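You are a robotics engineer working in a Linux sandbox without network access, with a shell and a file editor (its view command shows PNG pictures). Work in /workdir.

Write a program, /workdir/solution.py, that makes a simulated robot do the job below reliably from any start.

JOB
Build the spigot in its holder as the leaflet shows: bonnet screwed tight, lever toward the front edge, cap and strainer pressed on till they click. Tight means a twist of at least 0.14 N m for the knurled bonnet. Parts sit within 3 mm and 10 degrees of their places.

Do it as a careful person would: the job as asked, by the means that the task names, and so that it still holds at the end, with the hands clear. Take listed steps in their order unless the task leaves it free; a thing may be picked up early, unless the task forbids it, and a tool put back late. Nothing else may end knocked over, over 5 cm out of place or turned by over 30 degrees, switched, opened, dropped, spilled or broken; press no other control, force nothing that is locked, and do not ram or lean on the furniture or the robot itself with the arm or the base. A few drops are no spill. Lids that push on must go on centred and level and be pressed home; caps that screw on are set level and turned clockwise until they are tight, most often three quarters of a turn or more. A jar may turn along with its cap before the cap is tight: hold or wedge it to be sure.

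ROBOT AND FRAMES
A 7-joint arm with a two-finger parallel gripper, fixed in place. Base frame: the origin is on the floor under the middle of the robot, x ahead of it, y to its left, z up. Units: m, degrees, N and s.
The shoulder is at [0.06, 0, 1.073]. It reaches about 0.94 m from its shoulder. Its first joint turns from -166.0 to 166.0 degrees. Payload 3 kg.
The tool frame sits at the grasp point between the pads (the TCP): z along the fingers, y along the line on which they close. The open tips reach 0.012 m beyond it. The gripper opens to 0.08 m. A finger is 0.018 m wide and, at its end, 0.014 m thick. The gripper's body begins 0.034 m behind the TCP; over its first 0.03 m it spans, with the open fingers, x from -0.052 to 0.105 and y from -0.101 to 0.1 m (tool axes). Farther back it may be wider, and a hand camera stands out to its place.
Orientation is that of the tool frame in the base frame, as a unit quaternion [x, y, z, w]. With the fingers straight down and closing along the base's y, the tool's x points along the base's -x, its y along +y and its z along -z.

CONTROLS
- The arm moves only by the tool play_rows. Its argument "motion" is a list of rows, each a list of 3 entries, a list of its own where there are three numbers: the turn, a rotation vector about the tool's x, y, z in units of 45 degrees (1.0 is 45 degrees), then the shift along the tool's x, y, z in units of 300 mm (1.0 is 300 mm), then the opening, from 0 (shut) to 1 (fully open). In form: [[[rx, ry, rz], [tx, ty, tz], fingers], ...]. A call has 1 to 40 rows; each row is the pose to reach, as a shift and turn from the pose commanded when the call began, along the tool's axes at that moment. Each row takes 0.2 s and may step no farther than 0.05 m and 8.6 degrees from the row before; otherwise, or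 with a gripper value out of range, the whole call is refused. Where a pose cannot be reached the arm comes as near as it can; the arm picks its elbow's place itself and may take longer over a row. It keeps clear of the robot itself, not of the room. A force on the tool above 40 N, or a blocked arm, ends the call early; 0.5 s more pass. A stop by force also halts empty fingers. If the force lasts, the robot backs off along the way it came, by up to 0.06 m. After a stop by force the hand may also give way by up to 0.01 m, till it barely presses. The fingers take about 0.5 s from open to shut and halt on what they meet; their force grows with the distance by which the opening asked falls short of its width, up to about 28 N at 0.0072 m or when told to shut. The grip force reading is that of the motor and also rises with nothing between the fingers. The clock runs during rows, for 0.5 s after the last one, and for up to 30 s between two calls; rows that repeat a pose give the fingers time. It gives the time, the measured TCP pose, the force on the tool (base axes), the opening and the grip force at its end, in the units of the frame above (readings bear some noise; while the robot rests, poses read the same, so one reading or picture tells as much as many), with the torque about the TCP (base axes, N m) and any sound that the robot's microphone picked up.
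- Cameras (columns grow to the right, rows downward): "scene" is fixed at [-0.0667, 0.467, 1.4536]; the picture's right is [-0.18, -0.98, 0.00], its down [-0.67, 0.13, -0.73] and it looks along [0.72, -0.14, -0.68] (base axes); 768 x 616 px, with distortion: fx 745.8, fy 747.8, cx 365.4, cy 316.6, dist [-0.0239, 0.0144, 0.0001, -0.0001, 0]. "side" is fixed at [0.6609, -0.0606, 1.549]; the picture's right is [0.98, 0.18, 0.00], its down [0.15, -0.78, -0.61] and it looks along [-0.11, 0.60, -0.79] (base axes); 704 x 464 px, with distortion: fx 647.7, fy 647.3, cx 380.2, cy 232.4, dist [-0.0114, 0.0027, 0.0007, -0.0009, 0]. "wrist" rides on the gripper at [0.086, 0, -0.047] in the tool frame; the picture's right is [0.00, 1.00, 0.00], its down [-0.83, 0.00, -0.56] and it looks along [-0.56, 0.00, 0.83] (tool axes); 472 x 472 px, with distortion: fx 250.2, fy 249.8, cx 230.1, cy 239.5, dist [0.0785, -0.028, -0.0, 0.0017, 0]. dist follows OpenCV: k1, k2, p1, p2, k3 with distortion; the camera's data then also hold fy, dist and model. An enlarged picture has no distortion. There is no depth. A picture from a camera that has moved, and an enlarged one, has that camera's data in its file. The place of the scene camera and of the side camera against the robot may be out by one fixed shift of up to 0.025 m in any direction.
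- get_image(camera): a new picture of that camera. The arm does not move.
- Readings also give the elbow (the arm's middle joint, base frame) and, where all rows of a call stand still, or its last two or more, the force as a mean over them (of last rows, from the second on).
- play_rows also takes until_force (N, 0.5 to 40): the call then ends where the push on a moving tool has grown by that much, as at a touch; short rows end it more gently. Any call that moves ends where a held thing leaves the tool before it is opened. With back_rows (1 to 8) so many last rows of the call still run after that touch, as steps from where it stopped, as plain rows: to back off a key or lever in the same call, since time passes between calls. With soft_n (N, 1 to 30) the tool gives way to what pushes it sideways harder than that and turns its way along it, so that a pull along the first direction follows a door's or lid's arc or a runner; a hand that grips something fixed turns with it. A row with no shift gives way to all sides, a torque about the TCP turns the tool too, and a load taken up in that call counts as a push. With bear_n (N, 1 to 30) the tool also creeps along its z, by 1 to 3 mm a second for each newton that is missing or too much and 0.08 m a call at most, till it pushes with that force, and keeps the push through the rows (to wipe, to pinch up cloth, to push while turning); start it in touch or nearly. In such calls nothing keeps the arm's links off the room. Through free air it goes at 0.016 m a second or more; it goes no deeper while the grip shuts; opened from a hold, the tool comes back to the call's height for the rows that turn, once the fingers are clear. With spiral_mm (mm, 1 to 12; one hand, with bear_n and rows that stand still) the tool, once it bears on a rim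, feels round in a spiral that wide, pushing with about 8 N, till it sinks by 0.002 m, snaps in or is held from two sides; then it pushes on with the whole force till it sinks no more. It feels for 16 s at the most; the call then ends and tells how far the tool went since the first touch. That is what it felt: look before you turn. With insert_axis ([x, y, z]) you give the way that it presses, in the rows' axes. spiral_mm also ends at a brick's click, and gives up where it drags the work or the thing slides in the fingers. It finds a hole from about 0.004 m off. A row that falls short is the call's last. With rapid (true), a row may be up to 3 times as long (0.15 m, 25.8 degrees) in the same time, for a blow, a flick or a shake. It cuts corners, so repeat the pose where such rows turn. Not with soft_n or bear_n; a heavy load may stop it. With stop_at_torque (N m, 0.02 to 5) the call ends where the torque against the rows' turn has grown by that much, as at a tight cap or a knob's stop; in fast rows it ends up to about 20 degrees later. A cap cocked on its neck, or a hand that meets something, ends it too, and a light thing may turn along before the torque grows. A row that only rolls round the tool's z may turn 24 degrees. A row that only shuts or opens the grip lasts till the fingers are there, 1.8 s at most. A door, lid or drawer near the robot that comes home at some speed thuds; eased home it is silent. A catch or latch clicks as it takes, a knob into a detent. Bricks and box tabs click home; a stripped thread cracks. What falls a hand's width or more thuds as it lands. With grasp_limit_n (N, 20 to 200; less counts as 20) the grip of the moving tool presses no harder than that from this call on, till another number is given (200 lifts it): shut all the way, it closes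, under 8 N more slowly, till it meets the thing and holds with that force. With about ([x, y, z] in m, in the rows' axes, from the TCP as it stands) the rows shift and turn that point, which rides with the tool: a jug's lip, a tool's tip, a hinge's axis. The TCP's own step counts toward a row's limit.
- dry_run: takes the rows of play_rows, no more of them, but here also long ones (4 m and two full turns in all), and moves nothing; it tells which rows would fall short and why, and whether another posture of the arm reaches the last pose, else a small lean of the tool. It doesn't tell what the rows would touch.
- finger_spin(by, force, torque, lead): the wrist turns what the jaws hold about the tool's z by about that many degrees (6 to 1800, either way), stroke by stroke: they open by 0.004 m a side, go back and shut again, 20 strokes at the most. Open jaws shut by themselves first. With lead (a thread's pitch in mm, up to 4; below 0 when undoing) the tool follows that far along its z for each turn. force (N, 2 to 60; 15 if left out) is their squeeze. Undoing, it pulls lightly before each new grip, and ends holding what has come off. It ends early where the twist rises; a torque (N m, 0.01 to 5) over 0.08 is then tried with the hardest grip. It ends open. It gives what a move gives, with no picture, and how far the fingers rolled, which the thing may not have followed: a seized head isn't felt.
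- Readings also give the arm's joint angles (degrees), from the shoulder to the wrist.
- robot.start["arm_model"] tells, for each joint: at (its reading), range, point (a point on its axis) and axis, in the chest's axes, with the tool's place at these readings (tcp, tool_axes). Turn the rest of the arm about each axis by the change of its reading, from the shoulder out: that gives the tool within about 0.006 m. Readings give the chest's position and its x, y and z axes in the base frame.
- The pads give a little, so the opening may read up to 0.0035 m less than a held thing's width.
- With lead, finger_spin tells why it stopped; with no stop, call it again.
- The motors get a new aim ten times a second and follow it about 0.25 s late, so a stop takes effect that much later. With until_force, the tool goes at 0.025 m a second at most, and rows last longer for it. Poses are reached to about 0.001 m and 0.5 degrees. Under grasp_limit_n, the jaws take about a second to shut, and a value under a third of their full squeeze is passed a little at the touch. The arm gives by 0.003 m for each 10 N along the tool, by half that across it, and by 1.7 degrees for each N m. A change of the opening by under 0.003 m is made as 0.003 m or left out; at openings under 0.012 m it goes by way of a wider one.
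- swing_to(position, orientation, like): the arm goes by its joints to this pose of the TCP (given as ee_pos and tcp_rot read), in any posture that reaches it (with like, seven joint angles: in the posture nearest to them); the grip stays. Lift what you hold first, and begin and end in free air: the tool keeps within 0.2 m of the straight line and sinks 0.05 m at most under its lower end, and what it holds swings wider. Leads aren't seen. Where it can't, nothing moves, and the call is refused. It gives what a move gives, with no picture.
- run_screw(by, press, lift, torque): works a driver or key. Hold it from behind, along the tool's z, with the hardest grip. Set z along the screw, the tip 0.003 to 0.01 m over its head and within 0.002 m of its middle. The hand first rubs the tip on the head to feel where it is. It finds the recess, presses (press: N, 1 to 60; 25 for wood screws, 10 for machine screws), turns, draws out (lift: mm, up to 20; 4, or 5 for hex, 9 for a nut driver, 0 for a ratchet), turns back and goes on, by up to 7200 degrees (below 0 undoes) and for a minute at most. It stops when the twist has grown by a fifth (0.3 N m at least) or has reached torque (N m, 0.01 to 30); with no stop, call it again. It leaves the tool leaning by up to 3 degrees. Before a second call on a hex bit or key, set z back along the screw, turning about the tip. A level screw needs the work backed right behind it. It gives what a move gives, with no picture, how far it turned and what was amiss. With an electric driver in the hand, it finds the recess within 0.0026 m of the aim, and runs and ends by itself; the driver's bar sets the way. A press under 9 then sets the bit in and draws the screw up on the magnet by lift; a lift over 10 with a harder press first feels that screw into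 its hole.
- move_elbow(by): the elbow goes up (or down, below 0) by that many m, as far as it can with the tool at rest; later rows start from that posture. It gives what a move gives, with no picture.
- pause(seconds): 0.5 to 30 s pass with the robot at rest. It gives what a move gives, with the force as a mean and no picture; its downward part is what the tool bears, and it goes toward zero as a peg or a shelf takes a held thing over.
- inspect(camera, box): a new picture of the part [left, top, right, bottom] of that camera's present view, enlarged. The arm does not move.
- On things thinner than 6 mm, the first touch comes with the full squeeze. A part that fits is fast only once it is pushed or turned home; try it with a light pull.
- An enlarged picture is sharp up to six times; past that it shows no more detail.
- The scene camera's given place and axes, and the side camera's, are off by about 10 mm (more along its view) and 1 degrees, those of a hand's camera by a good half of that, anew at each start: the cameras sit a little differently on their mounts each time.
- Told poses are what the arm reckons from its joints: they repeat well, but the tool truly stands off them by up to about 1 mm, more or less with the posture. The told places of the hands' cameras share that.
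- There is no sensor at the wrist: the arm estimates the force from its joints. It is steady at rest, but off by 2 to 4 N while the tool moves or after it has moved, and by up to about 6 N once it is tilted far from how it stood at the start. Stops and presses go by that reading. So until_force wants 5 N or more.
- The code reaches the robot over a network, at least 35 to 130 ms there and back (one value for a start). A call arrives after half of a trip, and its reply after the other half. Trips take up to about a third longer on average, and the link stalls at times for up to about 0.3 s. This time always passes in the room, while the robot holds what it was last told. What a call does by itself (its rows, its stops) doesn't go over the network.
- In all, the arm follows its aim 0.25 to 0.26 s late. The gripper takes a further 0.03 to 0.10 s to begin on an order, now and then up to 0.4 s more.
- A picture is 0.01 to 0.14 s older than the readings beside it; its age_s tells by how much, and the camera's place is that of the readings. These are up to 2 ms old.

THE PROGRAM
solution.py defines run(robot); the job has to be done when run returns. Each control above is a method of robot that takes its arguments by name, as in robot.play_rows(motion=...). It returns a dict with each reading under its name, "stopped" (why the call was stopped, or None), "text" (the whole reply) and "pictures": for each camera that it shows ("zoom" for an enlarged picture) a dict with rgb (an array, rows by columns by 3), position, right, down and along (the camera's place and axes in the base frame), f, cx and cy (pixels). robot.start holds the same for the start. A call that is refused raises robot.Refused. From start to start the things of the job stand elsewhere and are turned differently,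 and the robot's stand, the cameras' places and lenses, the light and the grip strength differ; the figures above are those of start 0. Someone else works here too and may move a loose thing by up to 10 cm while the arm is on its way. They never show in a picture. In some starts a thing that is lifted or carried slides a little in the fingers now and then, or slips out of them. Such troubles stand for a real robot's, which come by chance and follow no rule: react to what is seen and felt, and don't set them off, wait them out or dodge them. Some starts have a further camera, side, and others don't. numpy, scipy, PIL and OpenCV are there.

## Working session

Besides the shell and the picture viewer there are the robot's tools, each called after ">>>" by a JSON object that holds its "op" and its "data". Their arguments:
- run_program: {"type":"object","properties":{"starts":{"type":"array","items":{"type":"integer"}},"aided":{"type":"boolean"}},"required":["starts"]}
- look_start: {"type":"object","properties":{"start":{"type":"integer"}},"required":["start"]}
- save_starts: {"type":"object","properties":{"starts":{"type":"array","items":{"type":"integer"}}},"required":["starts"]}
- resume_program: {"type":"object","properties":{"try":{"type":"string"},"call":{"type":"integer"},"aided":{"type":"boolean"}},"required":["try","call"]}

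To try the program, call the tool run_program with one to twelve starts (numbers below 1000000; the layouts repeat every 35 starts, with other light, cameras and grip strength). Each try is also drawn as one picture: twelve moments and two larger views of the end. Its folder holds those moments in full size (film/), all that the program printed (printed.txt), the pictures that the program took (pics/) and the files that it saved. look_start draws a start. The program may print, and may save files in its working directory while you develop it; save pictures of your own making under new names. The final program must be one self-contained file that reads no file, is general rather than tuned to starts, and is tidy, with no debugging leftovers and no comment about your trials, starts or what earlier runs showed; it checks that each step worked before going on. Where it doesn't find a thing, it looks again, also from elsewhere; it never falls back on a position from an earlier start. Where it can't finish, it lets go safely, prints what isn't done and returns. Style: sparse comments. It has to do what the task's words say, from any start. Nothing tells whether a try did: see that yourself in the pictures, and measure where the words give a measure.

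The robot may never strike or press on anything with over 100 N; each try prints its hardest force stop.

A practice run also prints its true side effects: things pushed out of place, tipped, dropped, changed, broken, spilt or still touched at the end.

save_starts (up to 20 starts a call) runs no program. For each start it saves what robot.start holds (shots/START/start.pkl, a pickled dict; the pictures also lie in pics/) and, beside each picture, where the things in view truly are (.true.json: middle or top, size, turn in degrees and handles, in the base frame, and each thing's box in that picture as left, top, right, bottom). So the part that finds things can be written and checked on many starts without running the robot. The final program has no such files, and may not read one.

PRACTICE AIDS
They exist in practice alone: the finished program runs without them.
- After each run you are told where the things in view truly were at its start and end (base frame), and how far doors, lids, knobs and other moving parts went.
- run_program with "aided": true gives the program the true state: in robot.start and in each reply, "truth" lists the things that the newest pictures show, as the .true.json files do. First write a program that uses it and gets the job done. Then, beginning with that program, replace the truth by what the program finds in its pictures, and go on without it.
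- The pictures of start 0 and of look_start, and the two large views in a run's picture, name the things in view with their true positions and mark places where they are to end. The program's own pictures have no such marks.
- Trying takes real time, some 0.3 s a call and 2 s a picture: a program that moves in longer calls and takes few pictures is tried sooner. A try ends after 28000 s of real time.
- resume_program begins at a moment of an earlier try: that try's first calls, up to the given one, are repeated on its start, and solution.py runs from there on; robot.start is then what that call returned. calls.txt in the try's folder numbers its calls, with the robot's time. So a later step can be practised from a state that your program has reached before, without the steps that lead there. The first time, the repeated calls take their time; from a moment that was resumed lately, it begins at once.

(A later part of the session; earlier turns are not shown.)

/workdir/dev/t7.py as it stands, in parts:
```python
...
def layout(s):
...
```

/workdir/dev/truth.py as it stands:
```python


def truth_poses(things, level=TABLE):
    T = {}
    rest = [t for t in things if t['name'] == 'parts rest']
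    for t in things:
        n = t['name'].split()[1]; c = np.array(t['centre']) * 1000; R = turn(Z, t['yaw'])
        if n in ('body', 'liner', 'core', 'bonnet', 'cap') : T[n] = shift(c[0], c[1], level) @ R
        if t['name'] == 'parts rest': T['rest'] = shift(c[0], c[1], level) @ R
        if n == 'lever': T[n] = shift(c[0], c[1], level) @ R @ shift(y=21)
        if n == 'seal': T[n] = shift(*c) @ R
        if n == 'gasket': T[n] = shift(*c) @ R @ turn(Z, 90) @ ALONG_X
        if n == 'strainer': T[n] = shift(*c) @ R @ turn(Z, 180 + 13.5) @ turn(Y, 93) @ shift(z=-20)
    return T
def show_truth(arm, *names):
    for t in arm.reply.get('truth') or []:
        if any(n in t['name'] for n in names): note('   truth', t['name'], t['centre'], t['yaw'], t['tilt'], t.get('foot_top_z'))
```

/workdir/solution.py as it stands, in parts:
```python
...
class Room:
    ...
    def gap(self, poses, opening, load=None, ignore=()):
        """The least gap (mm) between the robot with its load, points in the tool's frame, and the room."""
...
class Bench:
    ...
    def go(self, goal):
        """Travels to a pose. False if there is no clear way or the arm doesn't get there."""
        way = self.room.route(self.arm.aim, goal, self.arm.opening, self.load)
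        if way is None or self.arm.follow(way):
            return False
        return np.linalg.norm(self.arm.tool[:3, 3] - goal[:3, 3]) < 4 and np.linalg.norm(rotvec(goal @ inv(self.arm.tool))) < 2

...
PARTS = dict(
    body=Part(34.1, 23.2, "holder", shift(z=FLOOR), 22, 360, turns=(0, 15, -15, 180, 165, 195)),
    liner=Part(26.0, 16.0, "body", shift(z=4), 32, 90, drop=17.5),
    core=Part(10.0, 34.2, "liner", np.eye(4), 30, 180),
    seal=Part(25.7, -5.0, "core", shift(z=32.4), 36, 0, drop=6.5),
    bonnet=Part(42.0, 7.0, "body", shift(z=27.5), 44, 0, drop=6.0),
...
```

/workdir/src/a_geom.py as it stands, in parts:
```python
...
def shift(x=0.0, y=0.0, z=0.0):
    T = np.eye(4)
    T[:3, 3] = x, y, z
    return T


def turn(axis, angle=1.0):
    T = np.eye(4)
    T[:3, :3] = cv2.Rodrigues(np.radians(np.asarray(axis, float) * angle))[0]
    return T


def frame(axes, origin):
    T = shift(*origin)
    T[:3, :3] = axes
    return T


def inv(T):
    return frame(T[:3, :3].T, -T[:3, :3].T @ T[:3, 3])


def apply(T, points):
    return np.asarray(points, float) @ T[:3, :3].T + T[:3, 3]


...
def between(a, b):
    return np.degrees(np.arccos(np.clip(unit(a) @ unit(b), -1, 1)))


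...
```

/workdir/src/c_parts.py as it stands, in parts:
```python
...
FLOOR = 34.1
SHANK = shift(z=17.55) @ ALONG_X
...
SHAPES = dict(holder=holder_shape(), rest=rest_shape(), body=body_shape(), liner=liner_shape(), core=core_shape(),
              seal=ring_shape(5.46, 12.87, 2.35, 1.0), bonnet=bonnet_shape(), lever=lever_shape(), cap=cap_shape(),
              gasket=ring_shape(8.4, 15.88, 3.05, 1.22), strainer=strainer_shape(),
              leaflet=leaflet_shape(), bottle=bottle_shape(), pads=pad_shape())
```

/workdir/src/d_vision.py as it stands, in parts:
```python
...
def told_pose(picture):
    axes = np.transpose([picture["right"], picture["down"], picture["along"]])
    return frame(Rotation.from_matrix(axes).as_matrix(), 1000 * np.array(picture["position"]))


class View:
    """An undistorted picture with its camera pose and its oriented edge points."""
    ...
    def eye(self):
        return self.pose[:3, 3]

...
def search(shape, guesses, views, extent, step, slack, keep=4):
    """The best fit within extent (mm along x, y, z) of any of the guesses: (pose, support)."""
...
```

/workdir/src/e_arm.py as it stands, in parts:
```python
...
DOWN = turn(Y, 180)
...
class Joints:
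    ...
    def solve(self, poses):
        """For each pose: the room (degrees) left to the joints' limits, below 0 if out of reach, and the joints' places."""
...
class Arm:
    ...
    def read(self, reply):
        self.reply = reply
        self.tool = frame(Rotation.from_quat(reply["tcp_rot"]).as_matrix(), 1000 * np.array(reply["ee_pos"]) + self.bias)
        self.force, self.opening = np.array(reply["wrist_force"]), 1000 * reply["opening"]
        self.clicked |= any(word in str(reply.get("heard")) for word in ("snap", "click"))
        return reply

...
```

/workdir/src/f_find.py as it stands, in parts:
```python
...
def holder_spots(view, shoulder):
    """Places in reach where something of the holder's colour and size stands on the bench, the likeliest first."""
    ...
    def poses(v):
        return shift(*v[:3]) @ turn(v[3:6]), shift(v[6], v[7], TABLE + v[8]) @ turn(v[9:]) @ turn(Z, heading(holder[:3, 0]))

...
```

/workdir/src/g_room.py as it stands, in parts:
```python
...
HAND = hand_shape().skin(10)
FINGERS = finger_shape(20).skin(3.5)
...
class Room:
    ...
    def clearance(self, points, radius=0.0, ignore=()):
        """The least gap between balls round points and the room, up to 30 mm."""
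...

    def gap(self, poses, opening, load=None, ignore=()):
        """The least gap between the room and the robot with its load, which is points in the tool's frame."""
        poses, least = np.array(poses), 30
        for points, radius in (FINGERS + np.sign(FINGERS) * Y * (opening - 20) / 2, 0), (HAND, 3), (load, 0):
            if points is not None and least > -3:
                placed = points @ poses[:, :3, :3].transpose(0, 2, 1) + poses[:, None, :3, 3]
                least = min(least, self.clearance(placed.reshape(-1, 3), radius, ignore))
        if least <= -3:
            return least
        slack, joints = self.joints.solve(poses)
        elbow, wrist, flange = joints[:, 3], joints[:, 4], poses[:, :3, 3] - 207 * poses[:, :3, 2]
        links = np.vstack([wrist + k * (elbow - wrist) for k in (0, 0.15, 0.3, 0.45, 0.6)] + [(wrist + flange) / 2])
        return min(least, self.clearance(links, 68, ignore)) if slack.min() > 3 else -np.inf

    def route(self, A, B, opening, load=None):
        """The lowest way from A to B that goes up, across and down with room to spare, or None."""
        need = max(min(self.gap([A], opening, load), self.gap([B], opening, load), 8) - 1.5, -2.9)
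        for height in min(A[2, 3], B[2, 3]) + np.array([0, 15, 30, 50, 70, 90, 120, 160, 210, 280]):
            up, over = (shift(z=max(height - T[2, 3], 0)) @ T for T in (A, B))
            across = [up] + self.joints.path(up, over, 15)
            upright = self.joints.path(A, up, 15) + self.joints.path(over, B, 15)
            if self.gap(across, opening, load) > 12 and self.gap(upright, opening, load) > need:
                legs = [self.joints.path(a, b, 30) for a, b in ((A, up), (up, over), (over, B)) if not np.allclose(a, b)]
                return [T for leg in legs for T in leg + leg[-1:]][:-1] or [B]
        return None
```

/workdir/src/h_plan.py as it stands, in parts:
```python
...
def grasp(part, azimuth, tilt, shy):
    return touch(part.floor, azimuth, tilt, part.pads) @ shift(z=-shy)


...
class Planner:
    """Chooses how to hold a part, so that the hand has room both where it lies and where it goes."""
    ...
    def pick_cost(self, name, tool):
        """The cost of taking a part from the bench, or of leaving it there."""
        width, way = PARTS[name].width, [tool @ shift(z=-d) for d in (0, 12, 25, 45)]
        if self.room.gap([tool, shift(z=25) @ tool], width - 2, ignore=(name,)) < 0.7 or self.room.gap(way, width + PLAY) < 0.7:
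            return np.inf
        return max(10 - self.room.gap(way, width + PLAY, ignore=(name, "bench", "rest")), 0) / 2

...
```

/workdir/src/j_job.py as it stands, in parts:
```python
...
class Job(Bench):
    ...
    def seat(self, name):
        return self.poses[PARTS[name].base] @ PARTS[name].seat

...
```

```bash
                raise Again(f"the {name} has come off")
        if short > 1.8 or press.clicks and not arm.clicked:
            raise Unfinished(f"the {name} could not be pressed home")

    def screw(self, short):
        """Turns the bonnet down till it is tight."""
        arm = self.arm
        for _ in range(5):
            tools = [self.seat("bonnet") @ shift(z=short) @ touch(PARTS["bonnet"].floor, a, 0) for a in range(0, 360, 10)]
            tool = tools[int(np.argmin(self.planner.costs(tools)))]
            arm.asked = PARTS["bonnet"].width + PLAY
            if not self.go(tool @ BACK):
                continue
            before = self.poses["body"]
            self.check_base("bonnet")
            tool = shift(*(self.poses["body"] - before)[:3, 3]) @ tool
            tight = not arm.move(tool, 8, until_force=8) and any(arm.spin(720, 0.27, 2) for _ in range(3))
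            arm.move(arm.aim @ BACK, 12)
            self.check_base("bonnet")
            short = self.shortfall("bonnet")
            if short is None:
                raise Again("the bonnet has come off")
            if tight and short < 1.5:
                return
        raise Unfinished("the bonnet is not tight")

    def read_core(self):
        """The bonnet may have dragged the core round."""
        T = self.poses["core"]
        view = self.sight("core", T @ shift(z=20), 45)
        guesses = [self.poses["body"] @ PARTS["liner"].seat @ turn(Z, a) for a in range(-20, 160, 6)]
        fits = [refine(SHAPES["core"], P, [view], (0.6, 0.6, 0.2, 0.3, 0.3, 3), (0.8, 0.4, 0.25)) for P in guesses]
        self.poses["core"], score = max(fits, key=lambda fit: fit[1])
        note("core after bonnet", inv(self.poses["holder"]) @ self.poses["core"], score, [round(f[1], 2) for f in fits], view, [(SHAPES["core"], self.poses["core"])])

    def fit(self, name):
        """One step of the leaflet."""
        for _ in range(7):
            try:
                self.fetch(name)
                self.insert(name)
                self.check_base(name)
                short = self.shortfall(name)
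                if short is None:
                    del self.poses[name]
                    raise Again(f"the {name} did not stay on")
                self.built.append(name)
                if name in PRESSES:
                    self.press(name, short)
                elif name == "bonnet":
                    self.screw(short)
                    self.read_core()
                elif short > 2:
                    raise Unfinished(f"the {name} did not go down")
                return
            except Again as trouble:
                note("AGAIN", trouble)
                if name in self.built:
                    self.built.remove(name)
                    del self.poses[name]
        raise Unfinished(f"the {name} could not be fitted")

    def build(self):
        self.find_holder()
        self.survey()
        self.circle_holder()
        for name in PARTS:
            self.fit(name)
            note("DONE", name)
E
cat > dev/hook.py <<'E'


# ---- development hooks
import pickle as _pk, time as _time, os as _os, traceback as _tb
_LOG, _OV, _CALLS, _JOB = [], [], [0], []
_T0 = _time.time()
_NOTES = open('notes.txt', 'w')
def _fmt(a):
    if isinstance(a, np.ndarray) and a.shape == (4, 4):
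        r = rotvec(a)
        if np.linalg.norm(r) < 12: return "[%.2f %.2f %.2f | %.1f %.1f %.1f]" % (*a[:3, 3], *r)
        return "[%.1f %.1f %.1f | z %.3f %.3f %.3f yaw %.1f]" % (*a[:3, 3], *a[:3, 2], heading(a[:3, 0]))
    if isinstance(a, np.ndarray): return str(a.round(1).tolist())
    if isinstance(a, float): return "%.2f" % a
    return str(a)
def note(*a):
    a = list(a)
    if len(a) > 1 and isinstance(a[-2], View):
        items, view = a.pop(), a.pop(); pts = []
        if a[0].strip() == 'sight': return
        for shape, T in items:
            p, t = visible(shape, T, view)
            if len(p): pts.append((view.project(apply(T, p)), np.isfinite(gaps(view, T, p, t, max(0.2 * view.scale(apply(T, shape.middle)), 1.2))[1])))
        _LOG[view.index]['marks'] = pts; a.append('#%d' % view.index)
    print("c%d" % _CALLS[0], *[_fmt(x) for x in a], file=_NOTES, flush=True)
    if a[0] == 'DONE' and _JOB: _state(_JOB[0], a[1])
def _state(job, tag):
    _pk.dump(dict(call=_CALLS[0], poses=job.poses, built=job.built, fallen=job.fallen, he=job.arm.eye_error, level=job.room.level, asked=job.arm.asked, bias=job.arm.bias, start=job.arm.robot.start), open(f'state_{tag}.pkl', 'wb'))
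_picture = Arm.picture
def _logged(self, camera, box):
    v = _picture(self, camera, box); v.index = len(_LOG)
    _LOG.append(dict(png=cv2.imencode('.png', v.rgb)[1], f=v.f, centre=v.centre, pose=v.pose, tool=getattr(v, 'tool', None), opening=self.opening,
                     truth=self.reply.get('truth'), joints=self.reply['joint angles'], t=self.reply['time_s'], call=_CALLS[0],
                     poses=dict(_JOB[0].poses) if _JOB else None, held=(_JOB[0].holding, _JOB[0].held) if _JOB else None))
    return v
Arm.picture = _logged
_init = Bench.__init__
def _remember(self, robot):
    _JOB.append(self); _init(self, Counted(robot))
Bench.__init__ = _remember
def _save(**more):
    _pk.dump(dict(views=_LOG, **more), open('log.pkl', 'wb'))
class Counted:
    def __init__(self, robot): self._robot, self.start, self.Refused = robot, robot.start, robot.Refused
    def __getattr__(self, name):
        f = getattr(self._robot, name)
        def call(**kw):
            r = f(**kw); _CALLS[0] += 1
            if r.get('heard'): note('   heard', r['heard'], 'in', name)
            return r
        return call
class Resumed:
    def __init__(self, robot, old):
        self._robot = robot
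        self.start = {**old, **robot.start, 'pictures': old['pictures'], 'arm_model': old['arm_model']}
    def __getattr__(self, name): return getattr(self._robot, name)
def restored(robot, path):
    d = _pk.load(open(path, 'rb')); job = Job(Resumed(robot, d['start'])); _CALLS[0] = d['call']
    job.poses.update(d['poses']); job.built, job.fallen, job.arm.eye_error, job.room.level, job.arm.asked = d['built'], d['fallen'], d['he'], d['level'], d['asked']
    job.leaflet_score = 0.9
    return job
E
cat > dev/run_dev.py <<'E'


def run(robot):
    job = Job(robot)
    try:
        job.build()
    except Exception as e:
        note('FAILED', _tb.format_exc()); print('FAILED', repr(e))
    finally:
        _save(he=job.arm.eye_error, poses=job.poses, start=robot.start)
E
cat > dev/sv.py <<'E'
import sys,pickle,cv2,numpy as np,glob
sys.path.insert(0,'/workdir/dev')
from mont import mont
ims=[];lab=[]
args=sys.argv[1:]; nums=[]
while args[-1].isdigit() and len(args)%2 or len(nums)==1: nums.insert(0,int(args.pop()))
for run,sel in zip(args[::2],args[1::2]):
    L=pickle.load(open(glob.glob(f'/workdir/runs/{run}')[0]+'/log.pkl','rb'))['views']; idx=[]
    for t in sel.split(','):
        if ':' in t: a,b=t.split(':'); idx+=list(range(len(L)))[slice(int(a) if a else None,int(b) if b else None)]
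        elif t: idx.append(int(t)%len(L))
    for i in idx:
        im=cv2.imdecode(L[i]['png'],1)[:,:,::-1].copy()
        for at,ok in L[i].get('marks',[]):
            for a,o in zip(at,ok): cv2.circle(im,tuple(int(round(x*8)) for x in a),10,(0,255,0) if o else (255,0,255),-1,cv2.LINE_AA,3)
        ims.append(im); lab.append(f'{run[-6:]} #{i}')
E
cat > dev/sv.py <<'E'
# usage: sv.py cols size run sel [run sel ...]
import sys,pickle,cv2,numpy as np,glob
sys.path.insert(0,'/workdir/dev')
from mont import mont
ims=[];lab=[]; cols,sz=int(sys.argv[1]),int(sys.argv[2]); args=sys.argv[3:]
for run,sel in zip(args[::2],args[1::2]):
    L=pickle.load(open(f'/workdir/runs/{run}/log.pkl','rb'))['views']; idx=[]
    for t in sel.split(','):
        if ':' in t: a,b=t.split(':'); idx+=list(range(len(L)))[slice(int(a) if a else None,int(b) if b else None)]
        elif t: idx.append(int(t)%len(L))
    for i in idx:
        im=cv2.imdecode(L[i]['png'],1)[:,:,::-1].copy()
        for at,ok in L[i].get('marks',[]):
            for a,o in zip(at,ok): cv2.circle(im,tuple(int(round(x*8)) for x in a),10,(0,255,0) if o else (255,0,255),-1,cv2.LINE_AA,3)
        ims.append(im); lab.append(f'{run.split("start")[-1]} #{i}')
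cv2.imwrite('/workdir/v/m1.png',mont(ims,cols,(sz,sz),lab))
E
cat > dev/t7.py <<'E'
exec(open('dev/lib.py').read()); exec(open('dev/truth.py').read())
import json
def note(*a): pass
def layout(s):
    things={}
    for f in glob.glob(f'shots/{s}/pics/*.true.json'):
        for t in json.load(open(f))['things']: things[t['name']+(str(t['yaw']) if 'bottle' in t['name'] else '')]=t
    d=pickle.load(open(f'shots/{s}/start.pkl','rb')); room=Room(Joints(d)); room.poses.update(truth_poses(list(things.values())))
    bs=[t for t in things.values() if 'bottle' in t['name']]
    if not bs: return None
    yaw=-45 if any(round(t['yaw']) in(-70,-45,-20) for t in bs) else 0; b=bs[0]
    H=shift(b['centre'][0]*1000,b['centre'][1]*1000,740)@turn(Z,yaw)@shift(312,5-85*round((b['yaw']-yaw)/25)); room.poses['holder']=H
    for k in(-1,0,1): room.poses[f'bottle {k}']=H@shift(-312,-5+85*k)
    if 'spigot leaflet' in things: L=things['spigot leaflet']; room.poses['leaflet']=shift(L['centre'][0]*1000,L['centre'][1]*1000,740)@turn(Z,L['yaw'])@shift(y=-96)
    if 'rest' in room.poses:
        for n,P in ON_REST.items(): room.poses[n]=room.poses['rest']@P[0]
    return room
if __name__=='__main__':
  for s in map(int,sys.argv[1:]):
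    room=layout(s)
    if room is None: print(s,'no bottles'); continue
    pl=Planner(room); out=[]; t=time.time()
    for n,p in PARTS.items():
        seat=room.poses[p.base]@p.seat
        if n in room.poses:
            r=pl.plan(n,room.poses[n],seat,DOWN)
            if r is None: out.append(f'{n} NONE')
            else:
                T=r[0]@r[1]; del room.poses[n]; g=pl.deliver(n,seat,inv(r[1]))[0]@r[1]
                out.append(f'{n[:3]} {between(-Z,T[:3,2]):.0f}>{between(-Z,g[:3,2]):.0f}')
        else: out.append(f'{n[:3]} ?')
        room.poses[n]=seat
        if n in PRESSES: e=pl.pressing(n,seat,p.drop); out[-1]+=' pNONE' if e is None else f' p{between(-Z,e[:3,2]):.0f}'
        if n=='bonnet': out[-1]+=' s%.0f'%room.joints.solve([seat@touch(7,a,0) for a in range(0,360,30)])[0].max()
    print(s,'|'.join(out),f'{time.time()-t:.0f}s',flush=True)
E
(python3 dev/t7.py $(seq 0 17) > v/a.txt 2>&1 &  python3 dev/t7.py $(seq 18 34) > v/b.txt 2>&1; wait); cat v/a.txt v/b.txt
```

```text
0 no bottles
1 no bottles
2 bod 0>0|lin 0>0 p0|cor 0>0|sea 0>0 p0|bon 0>0 s49|lev 0>0|cap 0>0 p0|gas 20>20 p20|str 13>14 p0 21s
3 bod 0>0|lin 0>0 p0|cor 30>30|sea 20>20 p0|bon 10>10 s52|lev 10>10|cap 0>0 p0|gas 25>21 p25|str 23>22 p0 13s
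4 no bottles
5 no bottles
6 bod 0>0|lin 0>0 p0|cor 0>0|sea 0>0 p0|bon 0>0 s61|lev 0>0|cap 0>0 p0|gas 20>20 p20|str 13>14 p0 19s
7 no bottles
8 no bottles
9 bod 0>0|lin 0>0 p0|cor 0>0|sea 0>0 p0|bon 0>0 s60|lev 30>30|cap 0>0 p0|gas 18>11 p20|str 27>21 p0 16s
10 bod 0>0|lin 0>0 p0|cor 0>0|sea 0>0 p0|bon 0>0 s62|lev 10>10|cap 0>0 p0|gas 20>20 p20|str 23>20 p0 14s
11 bod 0>0|lin 0>0 p0|cor 0>0|sea 0>0 p0|bon 0>0 s60|lev 0>0|cap 10>10 p0|gas 25>21 p20|str 27>21 p0 17s
12 bod 0>0|lin 10>10 p0|cor 0>0|sea 0>0 p0|bon 0>0 s60|lev 0>0|cap 0>0 p0|gas 20>20 p20|str 13>22 p0 14s
13 no bottles
14 bod 0>0|lin 0>0 p0|cor 0>0|sea 30>30 p0|bon 0>0 s49|lev 0>0|cap 0>0 p0|gas 20>20 p20|str 27>21 p0 13s
15 bod 10>10|lin 0>0 p0|core NONE|sea 30>30 p0|bon 10>10 s55|lev 10>10|cap 0>0 p0|gas 20>22 p25|strainer NONE p0 13s
16 no bottles
17 no bottles
18 bod 0>0|lin 10>10 p0|cor 0>0|sea 0>0 p0|bon 10>10 s64|lev 0>0|cap 0>0 p0|gas 25>21 p20|str 23>20 p0 14s
19 bod 0>0|lin 0>0 p0|cor 0>0|sea 0>0 p0|bon 0>0 s52|lev 10>10|cap 0>0 p0|gas 20>20 p20|str 13>14 p0 16s
20 bod 0>0|lin 0>0 p0|cor 0>0|seal NONE p0|bon 0>0 s59|lev 10>10|cap 0>0 p0|gas 20>20 p20|str 27>21 p0 12s
21 bod 0>0|lin 30>30 p0|cor 0>0|sea 20>20 p0|bon 0>0 s48|lev 20>20|cap 0>0 p0|gasket NONE p25|strainer NONE p15 11s
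22 bod 0>0|lin 0>0 p0|cor 0>0|seal NONE p0|bon 0>0 s52|lever NONE|cap 0>0 p0|gas 20>28 p30|str 20>11 p15 9s
23 bod 0>0|lin 0>0 p0|cor 0>0|sea 10>10 p0|bon 0>0 s63|lev 0>0|cap 0>0 p0|gas 25>21 p20|str 23>20 p0 15s
24 no bottles
25 bod 0>0|lin 0>0 p0|cor 0>0|seal NONE p0|bon 0>0 s52|lev 0>0|cap 0>0 p0|gas 20>22 p25|strainer NONE p0 8s
26 no bottles
27 no bottles
28 bod 0>0|lin 0>0 p0|cor 0>0|sea 20>20 p0|bon 10>10 s63|lever NONE|cap 0>0 p0|gas 20>20 p20|str 27>21 p0 12s
29 no bottles
30 bod 0>0|lin 0>0 p0|cor 0>0|sea 10>10 p0|bon 0>0 s61|lev 0>0|cap 0>0 p0|gas 20>20 p20|str 27>21 p10 9s
31 no bottles
32 no bottles
33 no bottles
34 bod 0>0|lin 10>10 p0|cor 0>0|sea 20>20 p0|bon 10>10 s55|lev 0>0|cap 0>0 p0|gas 20>22 p25|strainer NONE p0 12s
```

```bash
cd /workdir && python3 - <<'E'
p='dev/t7.py'; s=open(p).read()
a=s.index("    if not bs: return None"); b=s.index("    for k in(-1,0,1)")
s=s[:a]+'''    KN={0:(593.6,473.3,-45),1:(435,556.6,0),4:(771.8,85.4,-45),5:(535.3,503.3,0),7:(384.6,555.4,0),8:(535.7,505,0)}
    if s in KN: H=shift(*KN[s][:2],740)@turn(Z,KN[s][2])
    elif bs:
        yaw=-45 if any(round(t['yaw']) in(-70,-45,-20) for t in bs) else 0; b=bs[0]
        H=shift(b['centre'][0]*1000,b['centre'][1]*1000,740)@turn(Z,yaw)@shift(312,5-85*round((b['yaw']-yaw)/25))
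    else:
        pic=d['pictures']['scene']; v=View(pic,told_pose(pic)); rest=room.poses['rest']
        sp=min(holder_spots(v,room.joints.shoulder),key=lambda p:np.linalg.norm(p-rest[:3,3]))
        H=search(SHAPES['holder'],[shift(*sp)@turn(Z,a) for a in (0,-45)],[v],(30,30,0),2,(10,10,0,0,0,0))[0]
    room.poses['holder']=H
'''+s[b:]
open(p,'w').write(s)
E
cat > dev/t17.py <<'E'
__name__='x'; exec(open('dev/t7.py').read())
for arg in sys.argv[1:]:
    s,name=arg.split(':'); room=layout(int(s)); pl=Planner(room); H=room.poses['holder']
    for n,p in PARTS.items():
        if n==name: break
        room.poses[n]=room.poses[p.base]@p.seat
    part=PARTS[name]; seat=room.poses[part.base]@part.seat; T=room.poses[name]
    holds,c=pl.holds(name,T,DOWN); ok=[];why={}
    for h,cc in zip(holds,c):
        tool=h[0]@grasp(part,*h[1:])
        if pl.pick_cost(name,tool)<np.inf: ok.append((round(float(cc),1),round(float(between(-Z,tool[:3,2]))),*h[1:]))
        else:
            way=[tool @ shift(z=-d) for d in (0, 12, 25, 45)]
            k=[o for o in list(room.poses)+['bench'] if room.gap(way,part.width+8,ignore=[x for x in list(room.poses)+['bench'] if x!=o])<0.7] if len(why)<6 and sum(why.values())<25 else ['..']
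            why[str(k)[:50]]=why.get(str(k)[:50],0)+1
    print(arg,'holder',H[:2,3].round(),'part at',apply(inv(H),T[:3,3]).round(),'radial %.0f'%np.hypot(*(T[:2,3]-(60,0))),'holds',len(holds),'ok',len(ok),sorted(ok)[:8],why)
    print('    ',{n:apply(inv(H),P[:3,3])[:2].round().astype(int).tolist() for n,P in room.poses.items() if np.linalg.norm(P[:3,3]-T[:3,3])<150})
E
(python3 dev/t7.py 0 1 4 5 7 8 13 16 17 24 26 27 29 31 32 33 > v/a.txt 2>&1 & python3 dev/t17.py 15:core 15:strainer 20:seal 21:gasket 21:strainer 22:seal 22:lever 25:seal 25:strainer 28:lever 34:strainer > v/b.txt 2>&1; wait); cat v/a.txt v/b.txt
```

```text
0 bod 0>0|lin 0>0 p0|cor 0>0|sea 0>0 p0|bon 0>0 s52|lev 0>0|cap 10>10 p0|gas 20>20 p20|str 23>20 p0 14s
1 bod 0>0|lin 0>0 p0|cor 0>0|sea 20>20 p0|bon 0>0 s59|lev 20>20|cap 0>0 p0|gas 20>20 p20|str 23>20 p0 11s
4 bod 0>0|lin 0>0 p0|cor 0>0|seal NONE p0|bon 0>0 s51|lev 20>20|cap 0>0 p0|gas 25>25 p25|str 20>11 p0 8s
5 bod 0>0|lin 0>0 p0|cor 0>0|sea 20>20 p0|bon 10>10 s56|lev 0>0|cap 20>20 p0|gas 20>22 p25|str 20>11 p0 18s
7 bod 0>0|lin 0>0 p0|cor 0>0|sea 10>10 p0|bon 20>20 s63|lev 0>0|cap 0>0 p0|gas 20>20 p20|str 23>20 p0 18s
8 bod 0>0|lin 0>0 p0|cor 0>0|sea 30>30 p0|bon 0>0 s55|lev 0>0|cap 0>0 p0|gas 20>22 p25|str 20>11 p0 9s
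Traceback (most recent call last):
  File "/workdir/dev/t7.py", line 27, in <module>
    room=layout(s)
  File "/workdir/dev/t7.py", line 16, in layout
    pic=d['pictures']['scene']; v=View(pic,told_pose(pic)); rest=room.poses['rest']
                                                                 ~~~~~~~~~~^^^^^^^^
KeyError: 'rest'
15:core holder [585. 455.] part at [70.  1.  0.] radial 750 holds 588 ok 0 [] {"['body']": 17, "['body', 'holder']": 8, "['..']": 563}
     {'body': [0, 0], 'liner': [0, 0], 'core': [70, 1], 'seal': [160, 68], 'lever': [72, -42], 'gasket': [162, 13], 'cap': [56, -130], 'strainer': [149, -45], 'holder': [0, 0]}
15:strainer holder [585. 455.] part at [149. -45.  18.] radial 789 holds 132 ok 37 [(0.8, 7, 0, -100, 0), (1.6, 7, 0, -100, 2.5), (1.8, 17, 0, -110, 0), (2.0, 7, 180, 100, 0), (2.3, 7, 0, -100, 4.5), (2.4, 17, 180, 110, 0), (2.6, 15, 15, -90, 0), (2.6, 16, 15, -100, 2.5)] {"['lever', 'holder']": 4, "['holder', 'bench']": 6, "['bench']": 11, "['lever', 'holder', 'bench']": 4, "['..']": 70}
     {'gasket': [30, 0], 'strainer': [149, -45]}
20:seal holder [435. 555.] part at [145. 141.  15.] radial 869 holds 195 ok 0 [] {"['core', 'bench']": 3, "['core', 'gasket', 'bonnet', 'bench']": 6, "['body', 'liner', 'core', 'seal', 'lever', 'gasket": 3, "['core']": 3, "['core', 'holder', 'bench']": 6, "['core', 'gasket', 'holder', 'bench']": 1, "['..']": 173}
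     {'seal': [145, 141], 'gasket': [136, 87], 'strainer': [111, 33]}
21:gasket holder [535. 555.] part at [85. 26. 22.] radial 807 holds 303 ok 6 [(3.7, 15, 195, 90, 0), (3.7, 15, 345, -90, 0), (4.5, 15, 195, 90, 2.5), (4.5, 15, 345, -90, 2.5), (5.2, 15, 195, 90, 4.5), (5.2, 15, 345, -90, 4.5)] {"['body', 'liner', 'core', 'seal', 'lever', 'bonnet": 23, "['body', 'core', 'seal', 'lever', 'bonnet', 'cap']": 2, "['..']": 272}
     {'body': [0, 0], 'liner': [0, 0], 'core': [0, 0], 'seal': [0, 0], 'lever': [0, 0], 'gasket': [85, 26], 'bonnet': [0, 0], 'cap': [0, 0], 'strainer': [90, -33], 'holder': [0, 0]}
21:strainer holder [535. 555.] part at [ 90. -33.  18.] radial 769 holds 147 ok 20 [(1.6, 15, 15, -90, 0), (1.9, 7, 180, 100, 0), (2.4, 15, 15, -90, 2.5), (2.5, 15, 195, 90, 0), (2.8, 7, 180, 100, 2.5), (3.0, 22, 15, -110, 2.5), (3.1, 3, 180, 90, 0), (3.1, 15, 15, -90, 4.5)] {"['lever']": 6, "['body', 'lever']": 3, "['body', 'core', 'lever', 'bonnet', 'cap', 'holder": 1, "['body', 'lever', 'bonnet', 'cap', 'holder']": 1, "['body', 'lever', 'cap']": 1, "['body', 'liner', 'core', 'seal', 'lever', 'gasket": 1, "['..']": 114}
     {'body': [0, 0], 'liner': [0, 0], 'core': [0, 0], 'seal': [0, 0], 'lever': [0, 0], 'gasket': [30, 0], 'bonnet': [0, 0], 'cap': [0, 0], 'strainer': [90, -33], 'holder': [0, 0]}
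22:seal holder [770. -57.] part at [115. 115.  15.] radial 875 holds 138 ok 0 [] {"['core', 'bench']": 3, "['body', 'core', 'strainer', 'bench']": 2, "['body', 'liner', 'core', 'bench']": 1, "['body', 'liner', 'core', 'seal', 'lever', 'gasket": 3, "['core', 'holder', 'bench']": 3, "['core', 'gasket', 'holder', 'bench']": 1, "['..']": 125}
     {'seal': [115, 115], 'gasket': [107, 61], 'strainer': [85, 6]}
22:lever holder [770. -57.] part at [ -12. -114.    0.] radial 634 holds 66 ok 0 [] {"['body', 'liner', 'core', 'seal', 'bonnet', 'holde": 13, "['body', 'liner', 'seal', 'bonnet', 'holder']": 2, "['body', 'liner', 'bonnet', 'holder', 'bench']": 1, "['body', 'liner', 'bonnet', 'bench']": 1, "['body', 'bonnet', 'bench']": 1, "['body', 'liner', 'core', 'bonnet', 'holder']": 1, "['..']": 47}
     {'body': [0, 0], 'liner': [0, 0], 'core': [0, 0], 'seal': [0, 0], 'lever': [-12, -114], 'bonnet': [0, 0], 'cap': [75, -145], 'holder': [0, 0]}
25:seal holder [435. 605.] part at [111. 120.  15.] radial 873 holds 159 ok 0 [] {"['core', 'holder', 'bench']": 10, "['body', 'core', 'holder', 'bench']": 3, "['body', 'liner', 'core', 'seal', 'lever', 'gasket": 6, "['core', 'strainer', 'holder', 'bench']": 2, "['body', 'liner', 'core', 'holder']": 3, "['body', 'liner', 'core', 'holder', 'bench']": 1, "['..']": 134}
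     {'seal': [111, 120], 'gasket': [128, 67], 'strainer': [130, 8]}
25:strainer holder [435. 605.] part at [130.   8.  18.] radial 794 holds 135 ok 18 [(2.3, 17, 180, 110, 0), (2.5, 7, 180, 100, 0), (2.8, 15, 15, -90, 0), (3.1, 16, 195, 100, 2.5), (3.1, 17, 180, 110, 2.5), (3.3, 7, 180, 100, 2.5), (3.4, 15, 195, 90, 0), (3.5, 22, 195, 110, 2.5)] {"['body', 'gasket', 'bonnet', 'holder']": 3, "['body', 'liner', 'core', 'seal', 'lever', 'gasket": 7, "['body', 'liner', 'core', 'lever', 'gasket', 'bonn": 2, "['body', 'gasket', 'holder', 'bench']": 1, "['body', 'gasket', 'holder']": 2, "['body', 'lever', 'gasket', 'bonnet', 'holder', 'b": 1, "['..']": 101}
     {'body': [0, 0], 'liner': [0, 0], 'core': [0, 0], 'seal': [0, 0], 'lever': [0, 0], 'gasket': [30, 0], 'bonnet': [0, 0], 'strainer': [130, 8], 'holder': [0, 0]}
28:lever holder [485. 455.] part at [ 83. -77.   0.] radial 633 holds 45 ok 0 [] {"['body', 'liner', 'core', 'seal', 'bonnet', 'holde": 13, "['body', 'liner', 'core', 'seal', 'bonnet', 'strai": 9, "['holder']": 3, "['..']": 20}
     {'body': [0, 0], 'liner': [0, 0], 'core': [0, 0], 'seal': [0, 0], 'lever': [83, -77], 'bonnet': [0, 0], 'cap': [159, -174], 'strainer': [134, 47], 'holder': [0, 0]}
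34:strainer holder [535. 505.] part at [166. -63.  18.] radial 779 holds 135 ok 48 [(1.0, 7, 0, -100, 0), (1.6, 17, 0, -110, 0), (1.9, 7, 0, -100, 2.5), (2.1, 7, 180, 100, 0), (2.4, 16, 15, -100, 2.5), (2.4, 27, 0, -120, 0), (2.5, 7, 0, -100, 4.5), (2.5, 17, 0, -110, 2.5)] {"['bench']": 25, "['..']": 62}
     {'strainer': [166, -63]}
```

```bash
cd /workdir && cat > src/h_plan.py <<'E'


# ---------------------------------------------------------------- grasps

class Grip(NamedTuple):
    """A place where a part can be pinched: how wide it is there, where along its y, and from which sides."""
    width: float
    y: float = 0.0
    turns: tuple = tuple(range(0, 360, 15))


class Part(NamedTuple):
    """Where a part goes and how it is held. It goes in along its own -z."""
    base: str               # what it goes into or onto
    seat: np.ndarray        # its pose in the base's frame
    period: int             # the turn about its z that leaves it alike; 0 for any
    mouth: float            # it meets the base this far from its seat,
    caught: float           # can't fall off from here on
    drop: float             # and is let go here
    grips: list
    floor: float = -99.0    # the fingers keep above this height on it
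    pads: float = -99.0     # and their middle above this one


class Press(NamedTuple):
    """How the fingertips push a part home."""
    top: float
    opening: float
    forces: tuple
    aside: float = 0.0
    clicks: bool = False


class Hold(NamedTuple):
    lying: np.ndarray       # the part's pose, or one that looks alike
    grasp: np.ndarray       # the tool's pose in that frame
    width: float


PARTS = dict(
    body=Part("holder", shift(z=FLOOR), 360, 22, 5, 0, [Grip(34.1, 0, (0, 15, 30, 150, 165, 180, 195, 210, 330, 345))], 23.2),
    liner=Part("body", shift(z=4), 90, 32, 26, 17.5, [Grip(26.0)], 16),
    core=Part("liner", np.eye(4), 180, 32, 14, 0, [Grip(10.0)], 34.2),
    seal=Part("core", shift(z=32.4), 0, 36, 19, 6.5, [Grip(25.7)], -5),
    bonnet=Part("body", shift(z=27.5), 0, 26, 7.8, 6, [Grip(42.0)], 7.5),
    lever=Part("core", shift(z=44.6), 360, 22, 7, 0,
               [Grip(19.9, 0, (90, 270)), Grip(12, -23, (90, 270)), Grip(61.9, -21.1, (0, 180)), Grip(12, -40, (90, 270))], 1.6),
    cap=Part("core", shift(z=57.0), 0, 10, 4.5, 1.5, [Grip(17.0)], 2),
    gasket=Part("body", SHANK @ shift(z=30.1), 0, 35, 26, 19, [Grip(31.8)], pads=0),
    strainer=Part("body", SHANK @ shift(z=47), 0, 16, 9, 0, [Grip(23.0)], pads=13))
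PRESSES = dict(
    liner=Press(30, 16, (28, 35, 45), aside=15),
    seal=Press(2.35, 13, (24, 34, 45)),
    cap=Press(14.9, 0, (34, 45, 45), clicks=True),
    gasket=Press(3.05, 20, (10, 18, 30)),
    strainer=Press(40, 0, (32, 45, 45), clicks=True))

SIDE, OVER = turn(Y, 90), turn(X, 180)
RESTING = {name: [shift(z=-apply(T, SHAPES[name].corners)[:, 2].min()) @ T for T in ways] for name, ways in dict(
    body=[np.eye(4), turn(X, 90), turn(X, -90), OVER], liner=[np.eye(4), SIDE, OVER], core=[np.eye(4), SIDE],
    seal=[np.eye(4)], bonnet=[np.eye(4), SIDE, OVER], lever=[np.eye(4), SIDE, inv(SIDE)], cap=[np.eye(4), SIDE, OVER],
    gasket=[np.eye(4), SIDE], strainer=[SIDE, np.eye(4), OVER]).items()}
ON_REST = dict(seal=[shift(0, 56, 14.85)], gasket=[shift(z=21) @ SIDE],
               strainer=[shift(0, -56, 17) @ turn(Z, a) @ shift(x=-5) @ turn(Y, 93) @ shift(z=-20) for a in (0, 180)])

TILTS = [k * a for a in (10, 20, 28, 34, 40, 45, 52, 60, 70, 80, 90, 100, 110, 120, 135, 150, 165) for k in (1, -1)] + [0, 180]
OFF_CENTRE = [(0, 0), (0, -2.5), (0, -4.5), (4.5, 0), (-4.5, 0), (4.5, -2.5), (-4.5, -2.5)]
PAD = 3.3       # the pads' middle lies this far beyond the TCP
PLAY = 8.0      # the fingers open this much wider than a part
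BACK = shift(z=-45)


@cache
def touch(floor, azimuth, tilt, pads=-99.0):
    """The tool's pose, in a part's frame, with the pads astride its z and the fingers' lowest corner at floor."""
    reach = 8.7 * abs(np.cos(np.radians(tilt))) + 9 * abs(np.sin(np.radians(tilt)))
    return turn(Z, azimuth) @ shift(z=max(floor + reach, pads)) @ DOWN @ turn(Y, tilt) @ shift(z=-PAD)


def cheapest(costs, extra):
    """The index with the least costs[k] + extra(k), or None. extra is slow and never below 0."""
    best, least = None, np.inf
    for k in np.argsort(costs):
        if costs[k] >= least:
            break
        cost = costs[k] + extra(k)
        if cost < least:
            best, least = k, cost
    return best


def drops(part):
    """Where a part may be let go, each with a cost."""
    return [(part.drop + k * (part.caught - 1 - part.drop), 2 * k) for k in (0, 0.5, 1)]


class Planner:
    """Chooses how to hold a part, so that the hand has room both where it lies and where it goes."""

    def __init__(self, room):
        self.room = room

    def costs(self, poses):
        """How awkward each tool pose is for the arm."""
        poses = np.array(poses)
        lean, cost = np.degrees(np.arccos(np.clip(-poses[:, 2, 2], -1, 1))), np.full(len(poses), np.inf)
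        fair = np.flatnonzero((lean < 63) & (abs(poses[:, 2, 1]) < 0.72))
        if len(fair):
            slack = self.room.joints.solve(poses[fair])[0]
            roll = np.array([self.room.joints.roll(T) for T in poses[fair]])
            cost[fair] = (lean[fair] / 20) ** 1.5 + ((roll + 40) / 110) ** 2 + np.maximum(25 - slack, 0) / 7
            cost[fair[slack < 5]] = np.inf
        return cost

    def pick_cost(self, name, tool, width):
        """The cost of taking a part from the bench, or of leaving it there."""
        way = [tool @ shift(z=-d) for d in (0, 12, 25, 45)]
        if self.room.gap(way, width + PLAY) < 0.7 or self.room.gap([tool, shift(z=20) @ tool], width - 2, ignore=(name,)) < 0.7:
            return np.inf
        return max(8 - self.room.gap(way, width + PLAY, ignore=(name, "bench", "rest")), 0) / 2

    def place_cost(self, name, tool, width, axis):
        """The cost of bringing a part along axis toward its seat, where the tool has that pose, and where to let go."""
        part = PARTS[name]
        for drop, cost in drops(part):
            way = [shift(*d * axis) @ tool for d in np.linspace(drop, part.mouth + 4, 4)]
            away = [way[0] @ shift(z=-d) for d in (0, 10, 25, 45)]
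            if self.room.gap(way, width, ignore=(name,)) > 0.5 and self.room.gap(away, width + PLAY, ignore=(name,)) > 0.5:
                return cost + max(6 - self.room.gap(way, None, ignore=(name,)), 0) / 2, drop
        return np.inf, None

    def holds(self, name, lying, tool):
        """All the ways to hold a part that the arm can reach, and their costs from where the tool is."""
        part = PARTS[name]
        alike = [lying, lying @ OVER] if name in ("seal", "gasket") else [lying]
        ways = [(Hold(T, shift(y=grip.y) @ touch(part.floor, a, t, part.pads), grip.width), 1.5 * rank)
                for T in alike for rank, grip in enumerate(part.grips) for a in grip.turns for t in TILTS]
        costs = self.costs([hold.lying @ hold.grasp for hold, _ in ways])
        for (hold, rank), cost in zip(ways, costs):
            if cost < np.inf:
                elsewhere = np.trace((hold.lying @ hold.grasp)[:3, :3].T @ tool[:3, :3]) < 2.93
                yield hold, cost + rank + 0.6 * elsewhere

    def choose(self, name, lying, tool, ends, end_cost):
        """The best hold on a part for taking it to any of the poses ends(hold) at end_cost(pose, tool, width), or None."""
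        holds, options = list(self.holds(name, lying, tool)), {}
        pairs = [(k, T) for k, (hold, _) in enumerate(holds) for T in ends(hold)]
        if not pairs:
            return None
        keys = [((T @ holds[k][0].grasp).round(2) + 0.0).tobytes() for k, T in pairs]
        tools = {key: T @ holds[k][0].grasp for key, (k, T) in zip(keys, pairs)}
        places = dict(zip(tools, self.costs(list(tools.values()))))
        costs = np.array([holds[k][1] + places[key] for key, (k, _) in zip(keys, pairs)])

        def moved(i):
            hold, (x, z) = holds[pairs[i // len(OFF_CENTRE)][0]][0], OFF_CENTRE[i % len(OFF_CENTRE)]
            return hold._replace(grasp=hold.grasp @ shift(x, 0, z))

        def extra(i):
            (k, T), way, hold = pairs[i // len(OFF_CENTRE)], i % len(OFF_CENTRE), moved(i)
            if (k, way) not in options:
                options[k, way] = self.pick_cost(name, hold.lying @ hold.grasp, hold.width)
            key = keys[i // len(OFF_CENTRE)], way
            if options[k, way] < np.inf and key not in options:
                options[key] = end_cost(T, T @ hold.grasp, hold.width)
            return options[k, way] + options.get(key, 0)

        best = cheapest((costs[:, None] + abs(np.array(OFF_CENTRE)).sum(1) / 3).ravel(), extra)
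        return None if best is None else moved(best)

    def plan(self, name, lying, seat, tool):
        """The hold by which a part goes straight to its seat, or None."""
        seats = [seat @ turn(Z, a) for a in range(0, 360, PARTS[name].period or 15)]
        return self.choose(name, lying, tool, lambda hold: seats, lambda T, end, width: self.place_cost(name, end, width, seat[:3, 2])[0])

    def deliver(self, name, seat, held, width):
        """For a part that is held so: the best of the poses alike to seat and where to let go, or None."""
        seats = [seat @ turn(Z, a) for a in range(0, 360, PARTS[name].period or 5)]
        place = cache(lambda k: self.place_cost(name, seats[k] @ inv(held), width, seat[:3, 2]))
        best = cheapest(self.costs([T @ inv(held) for T in seats]), lambda k: place(k)[0])
        return None if best is None else (seats[best], place(best)[1])

    def pressing(self, name, seat, short):
        """The tool's pose when it has pushed a part, now short of its seat, all the way home, or None."""
        press = PRESSES[name]
        tools = [seat @ touch(press.top, a, t) @ shift(y=press.aside) for a in range(0, 360, 15) for t in TILTS if abs(t) <= 90]

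        def extra(k):
            way = [shift(*d * seat[:3, 2]) @ tools[k] for d in np.linspace(0, short + 4, 3)]
            gap = self.room.gap(way + [way[-1] @ BACK, way[-1] @ shift(z=-20)], press.opening, ignore=(name,))
            return np.inf if gap < 0.7 else max(1.5 - gap, 0) * 2

        best = cheapest(self.costs(tools), extra)
        return None if best is None else tools[best]
E
python3 - <<'E'
p='/workdir/src/g_room.py'; s=open(p).read()
s=s.replace('''which is points in the tool's frame."""
        poses, least = np.array(poses), 30
        for points, radius in (FINGERS + np.sign(FINGERS) * Y * (opening - 20) / 2, 0), (HAND, 3), (load, 0):
            if points is not None and least > -3:
                placed = points @ poses[:, :3, :3].transpose(0, 2, 1) + poses[:, None, :3, 3]
                least = min(least, self.clearance(placed.reshape(-1, 3), radius, ignore))
        if least <= -3:
            return least
''','''which is points in the tool's frame.

        With an opening of None the fingers don't count. Once the gap is below enough, it isn't worked out further."""
        poses, least = np.array(poses), 30
        fingers = None if opening is None else FINGERS + np.sign(FINGERS) * Y * (opening - 20) / 2
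        for points, radius in (HAND, 3), (fingers, 0), (load, 0):
            if points is not None:
                placed = points @ poses[:, :3, :3].transpose(0, 2, 1) + poses[:, None, :3, 3]
                least = min(least, self.clearance(placed.reshape(-1, 3), radius, ignore))
            if least < enough:
                return least
''').replace("load=None, ignore=()):\n        \"\"\"The least gap between the room","load=None, ignore=(), enough=0.5):\n        \"\"\"The least gap between the room")
s=s.replace("need = max(min(self.gap([A], opening, load), self.gap([B], opening, load), 8) - 1.5, -2.9)","need = max(min(self.gap([A, B], opening, load, enough=-3), 8) - 1.5, -3)")
s=s.replace("self.gap(across, opening, load) > 12 and self.gap(upright, opening, load) > need","self.gap(across, opening, load, enough=12) > 12 and self.gap(upright, opening, load, enough=need) > need")
open(p,'w').write(s)
p='/workdir/dev/t7.py'; s=open(p).read()
s=s.replace("T=r[0]@r[1]; del room.poses[n]; g=pl.deliver(n,seat,inv(r[1]))[0]@r[1]","T=r[0]@r[1]; del room.poses[n]; g,drop=pl.deliver(n,seat,inv(r[1]),r.width); g=g@r[1]")
s=s.replace("{between(-Z,g[:3,2]):.0f}')","{between(-Z,g[:3,2]):.0f}'+('' if r.width==p.grips[0].width else f'w{r.width:.0f}')+('' if drop==p.drop else f'd{drop:.0f}'))")
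s=s.replace("rest=room.poses['rest']","rest=room.poses.get('rest',room.poses.get('liner'))")
s=s.replace("        if n=='bonnet': out[-1]+=' s%.0f'%room.joints.solve([seat@touch(7,a,0) for a in range(0,360,30)])[0].max()\n","")
open(p,'w').write(s)
E
export OMP_NUM_THREADS=1 OPENBLAS_NUM_THREADS=1; (python3 dev/t7.py 13 15 16 17 20 21 22 24 25 > v/a.txt 2>&1 &  python3 dev/t7.py 4 26 27 28 29 31 32 33 34 > v/b.txt 2>&1; wait); cat v/a.txt v/b.txt
```

```text
13 bod 0>0|lin 10>10 p0|cor 0>0|sea 10>10 p0|bon 0>0|lev 0>0|cap 0>0 p0|gas 20>22 p25|str 13>11 p15 11s
15 bod 10>10|lin 0>0 p0|cor 0>0|sea 28>28 p0|bon 10>10|lev 10>10w12|cap 0>0 p0|gas 20>21 p25|str 15>0d8 p0 17s
16 bod 0>0|lin 20>20 p0|cor 34>34|sea 10>10 p0|bon 10>10|lev 0>0w62|cap 0>0 p0|gas 20>20 p20|str 23>20 p0 11s
17 bod 0>0|lin 0>0 p0|cor 0>0|sea 34>34 p0|bon 0>0|lev 0>0|cap 0>0 p0|gas 25>20 p20|str 15>0d8 p10 11s
20 bod 0>0|lin 0>0 p0|cor 0>0|sea 28>28 p0|bon 0>0|lev 10>10|cap 0>0 p0|gas 25>20 p20|str 20>14 p0 12s
21 bod 0>0|lin 34>34 p0|cor 0>0|sea 20>20 p0|bon 0>0|lev 20>20|cap 0>0 p0|gas 15>30 p25|str 15>0d8 p15 10s
22 bod 0>0|lin 0>0 p0|cor 0>0|seal NONE p0|bon 0>0|lev 0>0w62|cap 0>0 p0|gas 20>25 p30|str 20>11 p15 8s
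24 bod 0>0|lin 0>0 p0|cor 0>0|sea 0>0 p0|bon 10>10|lev 0>0|cap 0>0 p0|gas 20>20 p20|str 23>20 p0 10s
25 bod 0>0|lin 0>0 p0|cor 0>0|seal NONE p0|bon 0>0|lev 0>0|cap 0>0 p0|gas 20>20 p25|str 15>0d8 p0 8s
4 bod 0>0|lin 0>0 p0|cor 0>0|seal NONE p0|bon 0>0|lev 0>0w12|cap 0>0 p0|gas 25>21 p25|str 20>11 p0 7s
26 bod 0>0|lin 0>0 p0|cor 0>0|sea 0>0 p0|bon 0>0|lev 0>0|cap 0>0 p0|gas 20>20 p20|str 13>10 p0 8s
27 bod 0>0|lin 10>10 p0|cor 0>0|sea 0>0 p0|bon 10>10|lev 10>10w12|cap 0>0 p0|gas 20>20 p20|str 13>10 p0 11s
28 bod 0>0|lin 0>0 p0|cor 0>0|sea 20>20 p0|bon 10>10|lev 10>10w62|cap 0>0 p0|gas 20>20 p20|str 20>14 p0 8s
29 bod 0>0|lin 0>0 p0|cor 0>0|sea 10>10 p0|bon 0>0|lev 10>10|cap 0>0 p0|gas 25>20 p20|str 13>10 p0 11s
31 bod 28>28|lin 0>0 p0|cor 0>0|sea 20>20 p0|bonnet NONE|lev 0>0w62|cap 0>0 p0|gas 18>14 p25|str 20>11 p15 12s
32 bod 0>0|lin 0>0 p0|cor 20>20|sea 34>34 p0|bon 20>20|lev 0>0w12|cap 0>0 p0|gas 25>28 p30|str 15>5d8 p15 15s
33 bod 10>10|lin 0>0 p0|cor 0>0|sea 20>20 p0|bon 0>0|lev 0>0|cap 0>0 p0|gas 25>20 p20|str 20>11 p0 10s
34 bod 0>0|lin 10>10 p0|cor 0>0|sea 20>20 p0|bon 10>10|lev 0>0|cap 0>0 p0|gas 20>20 p25|str 15>0d8 p0 12s
```

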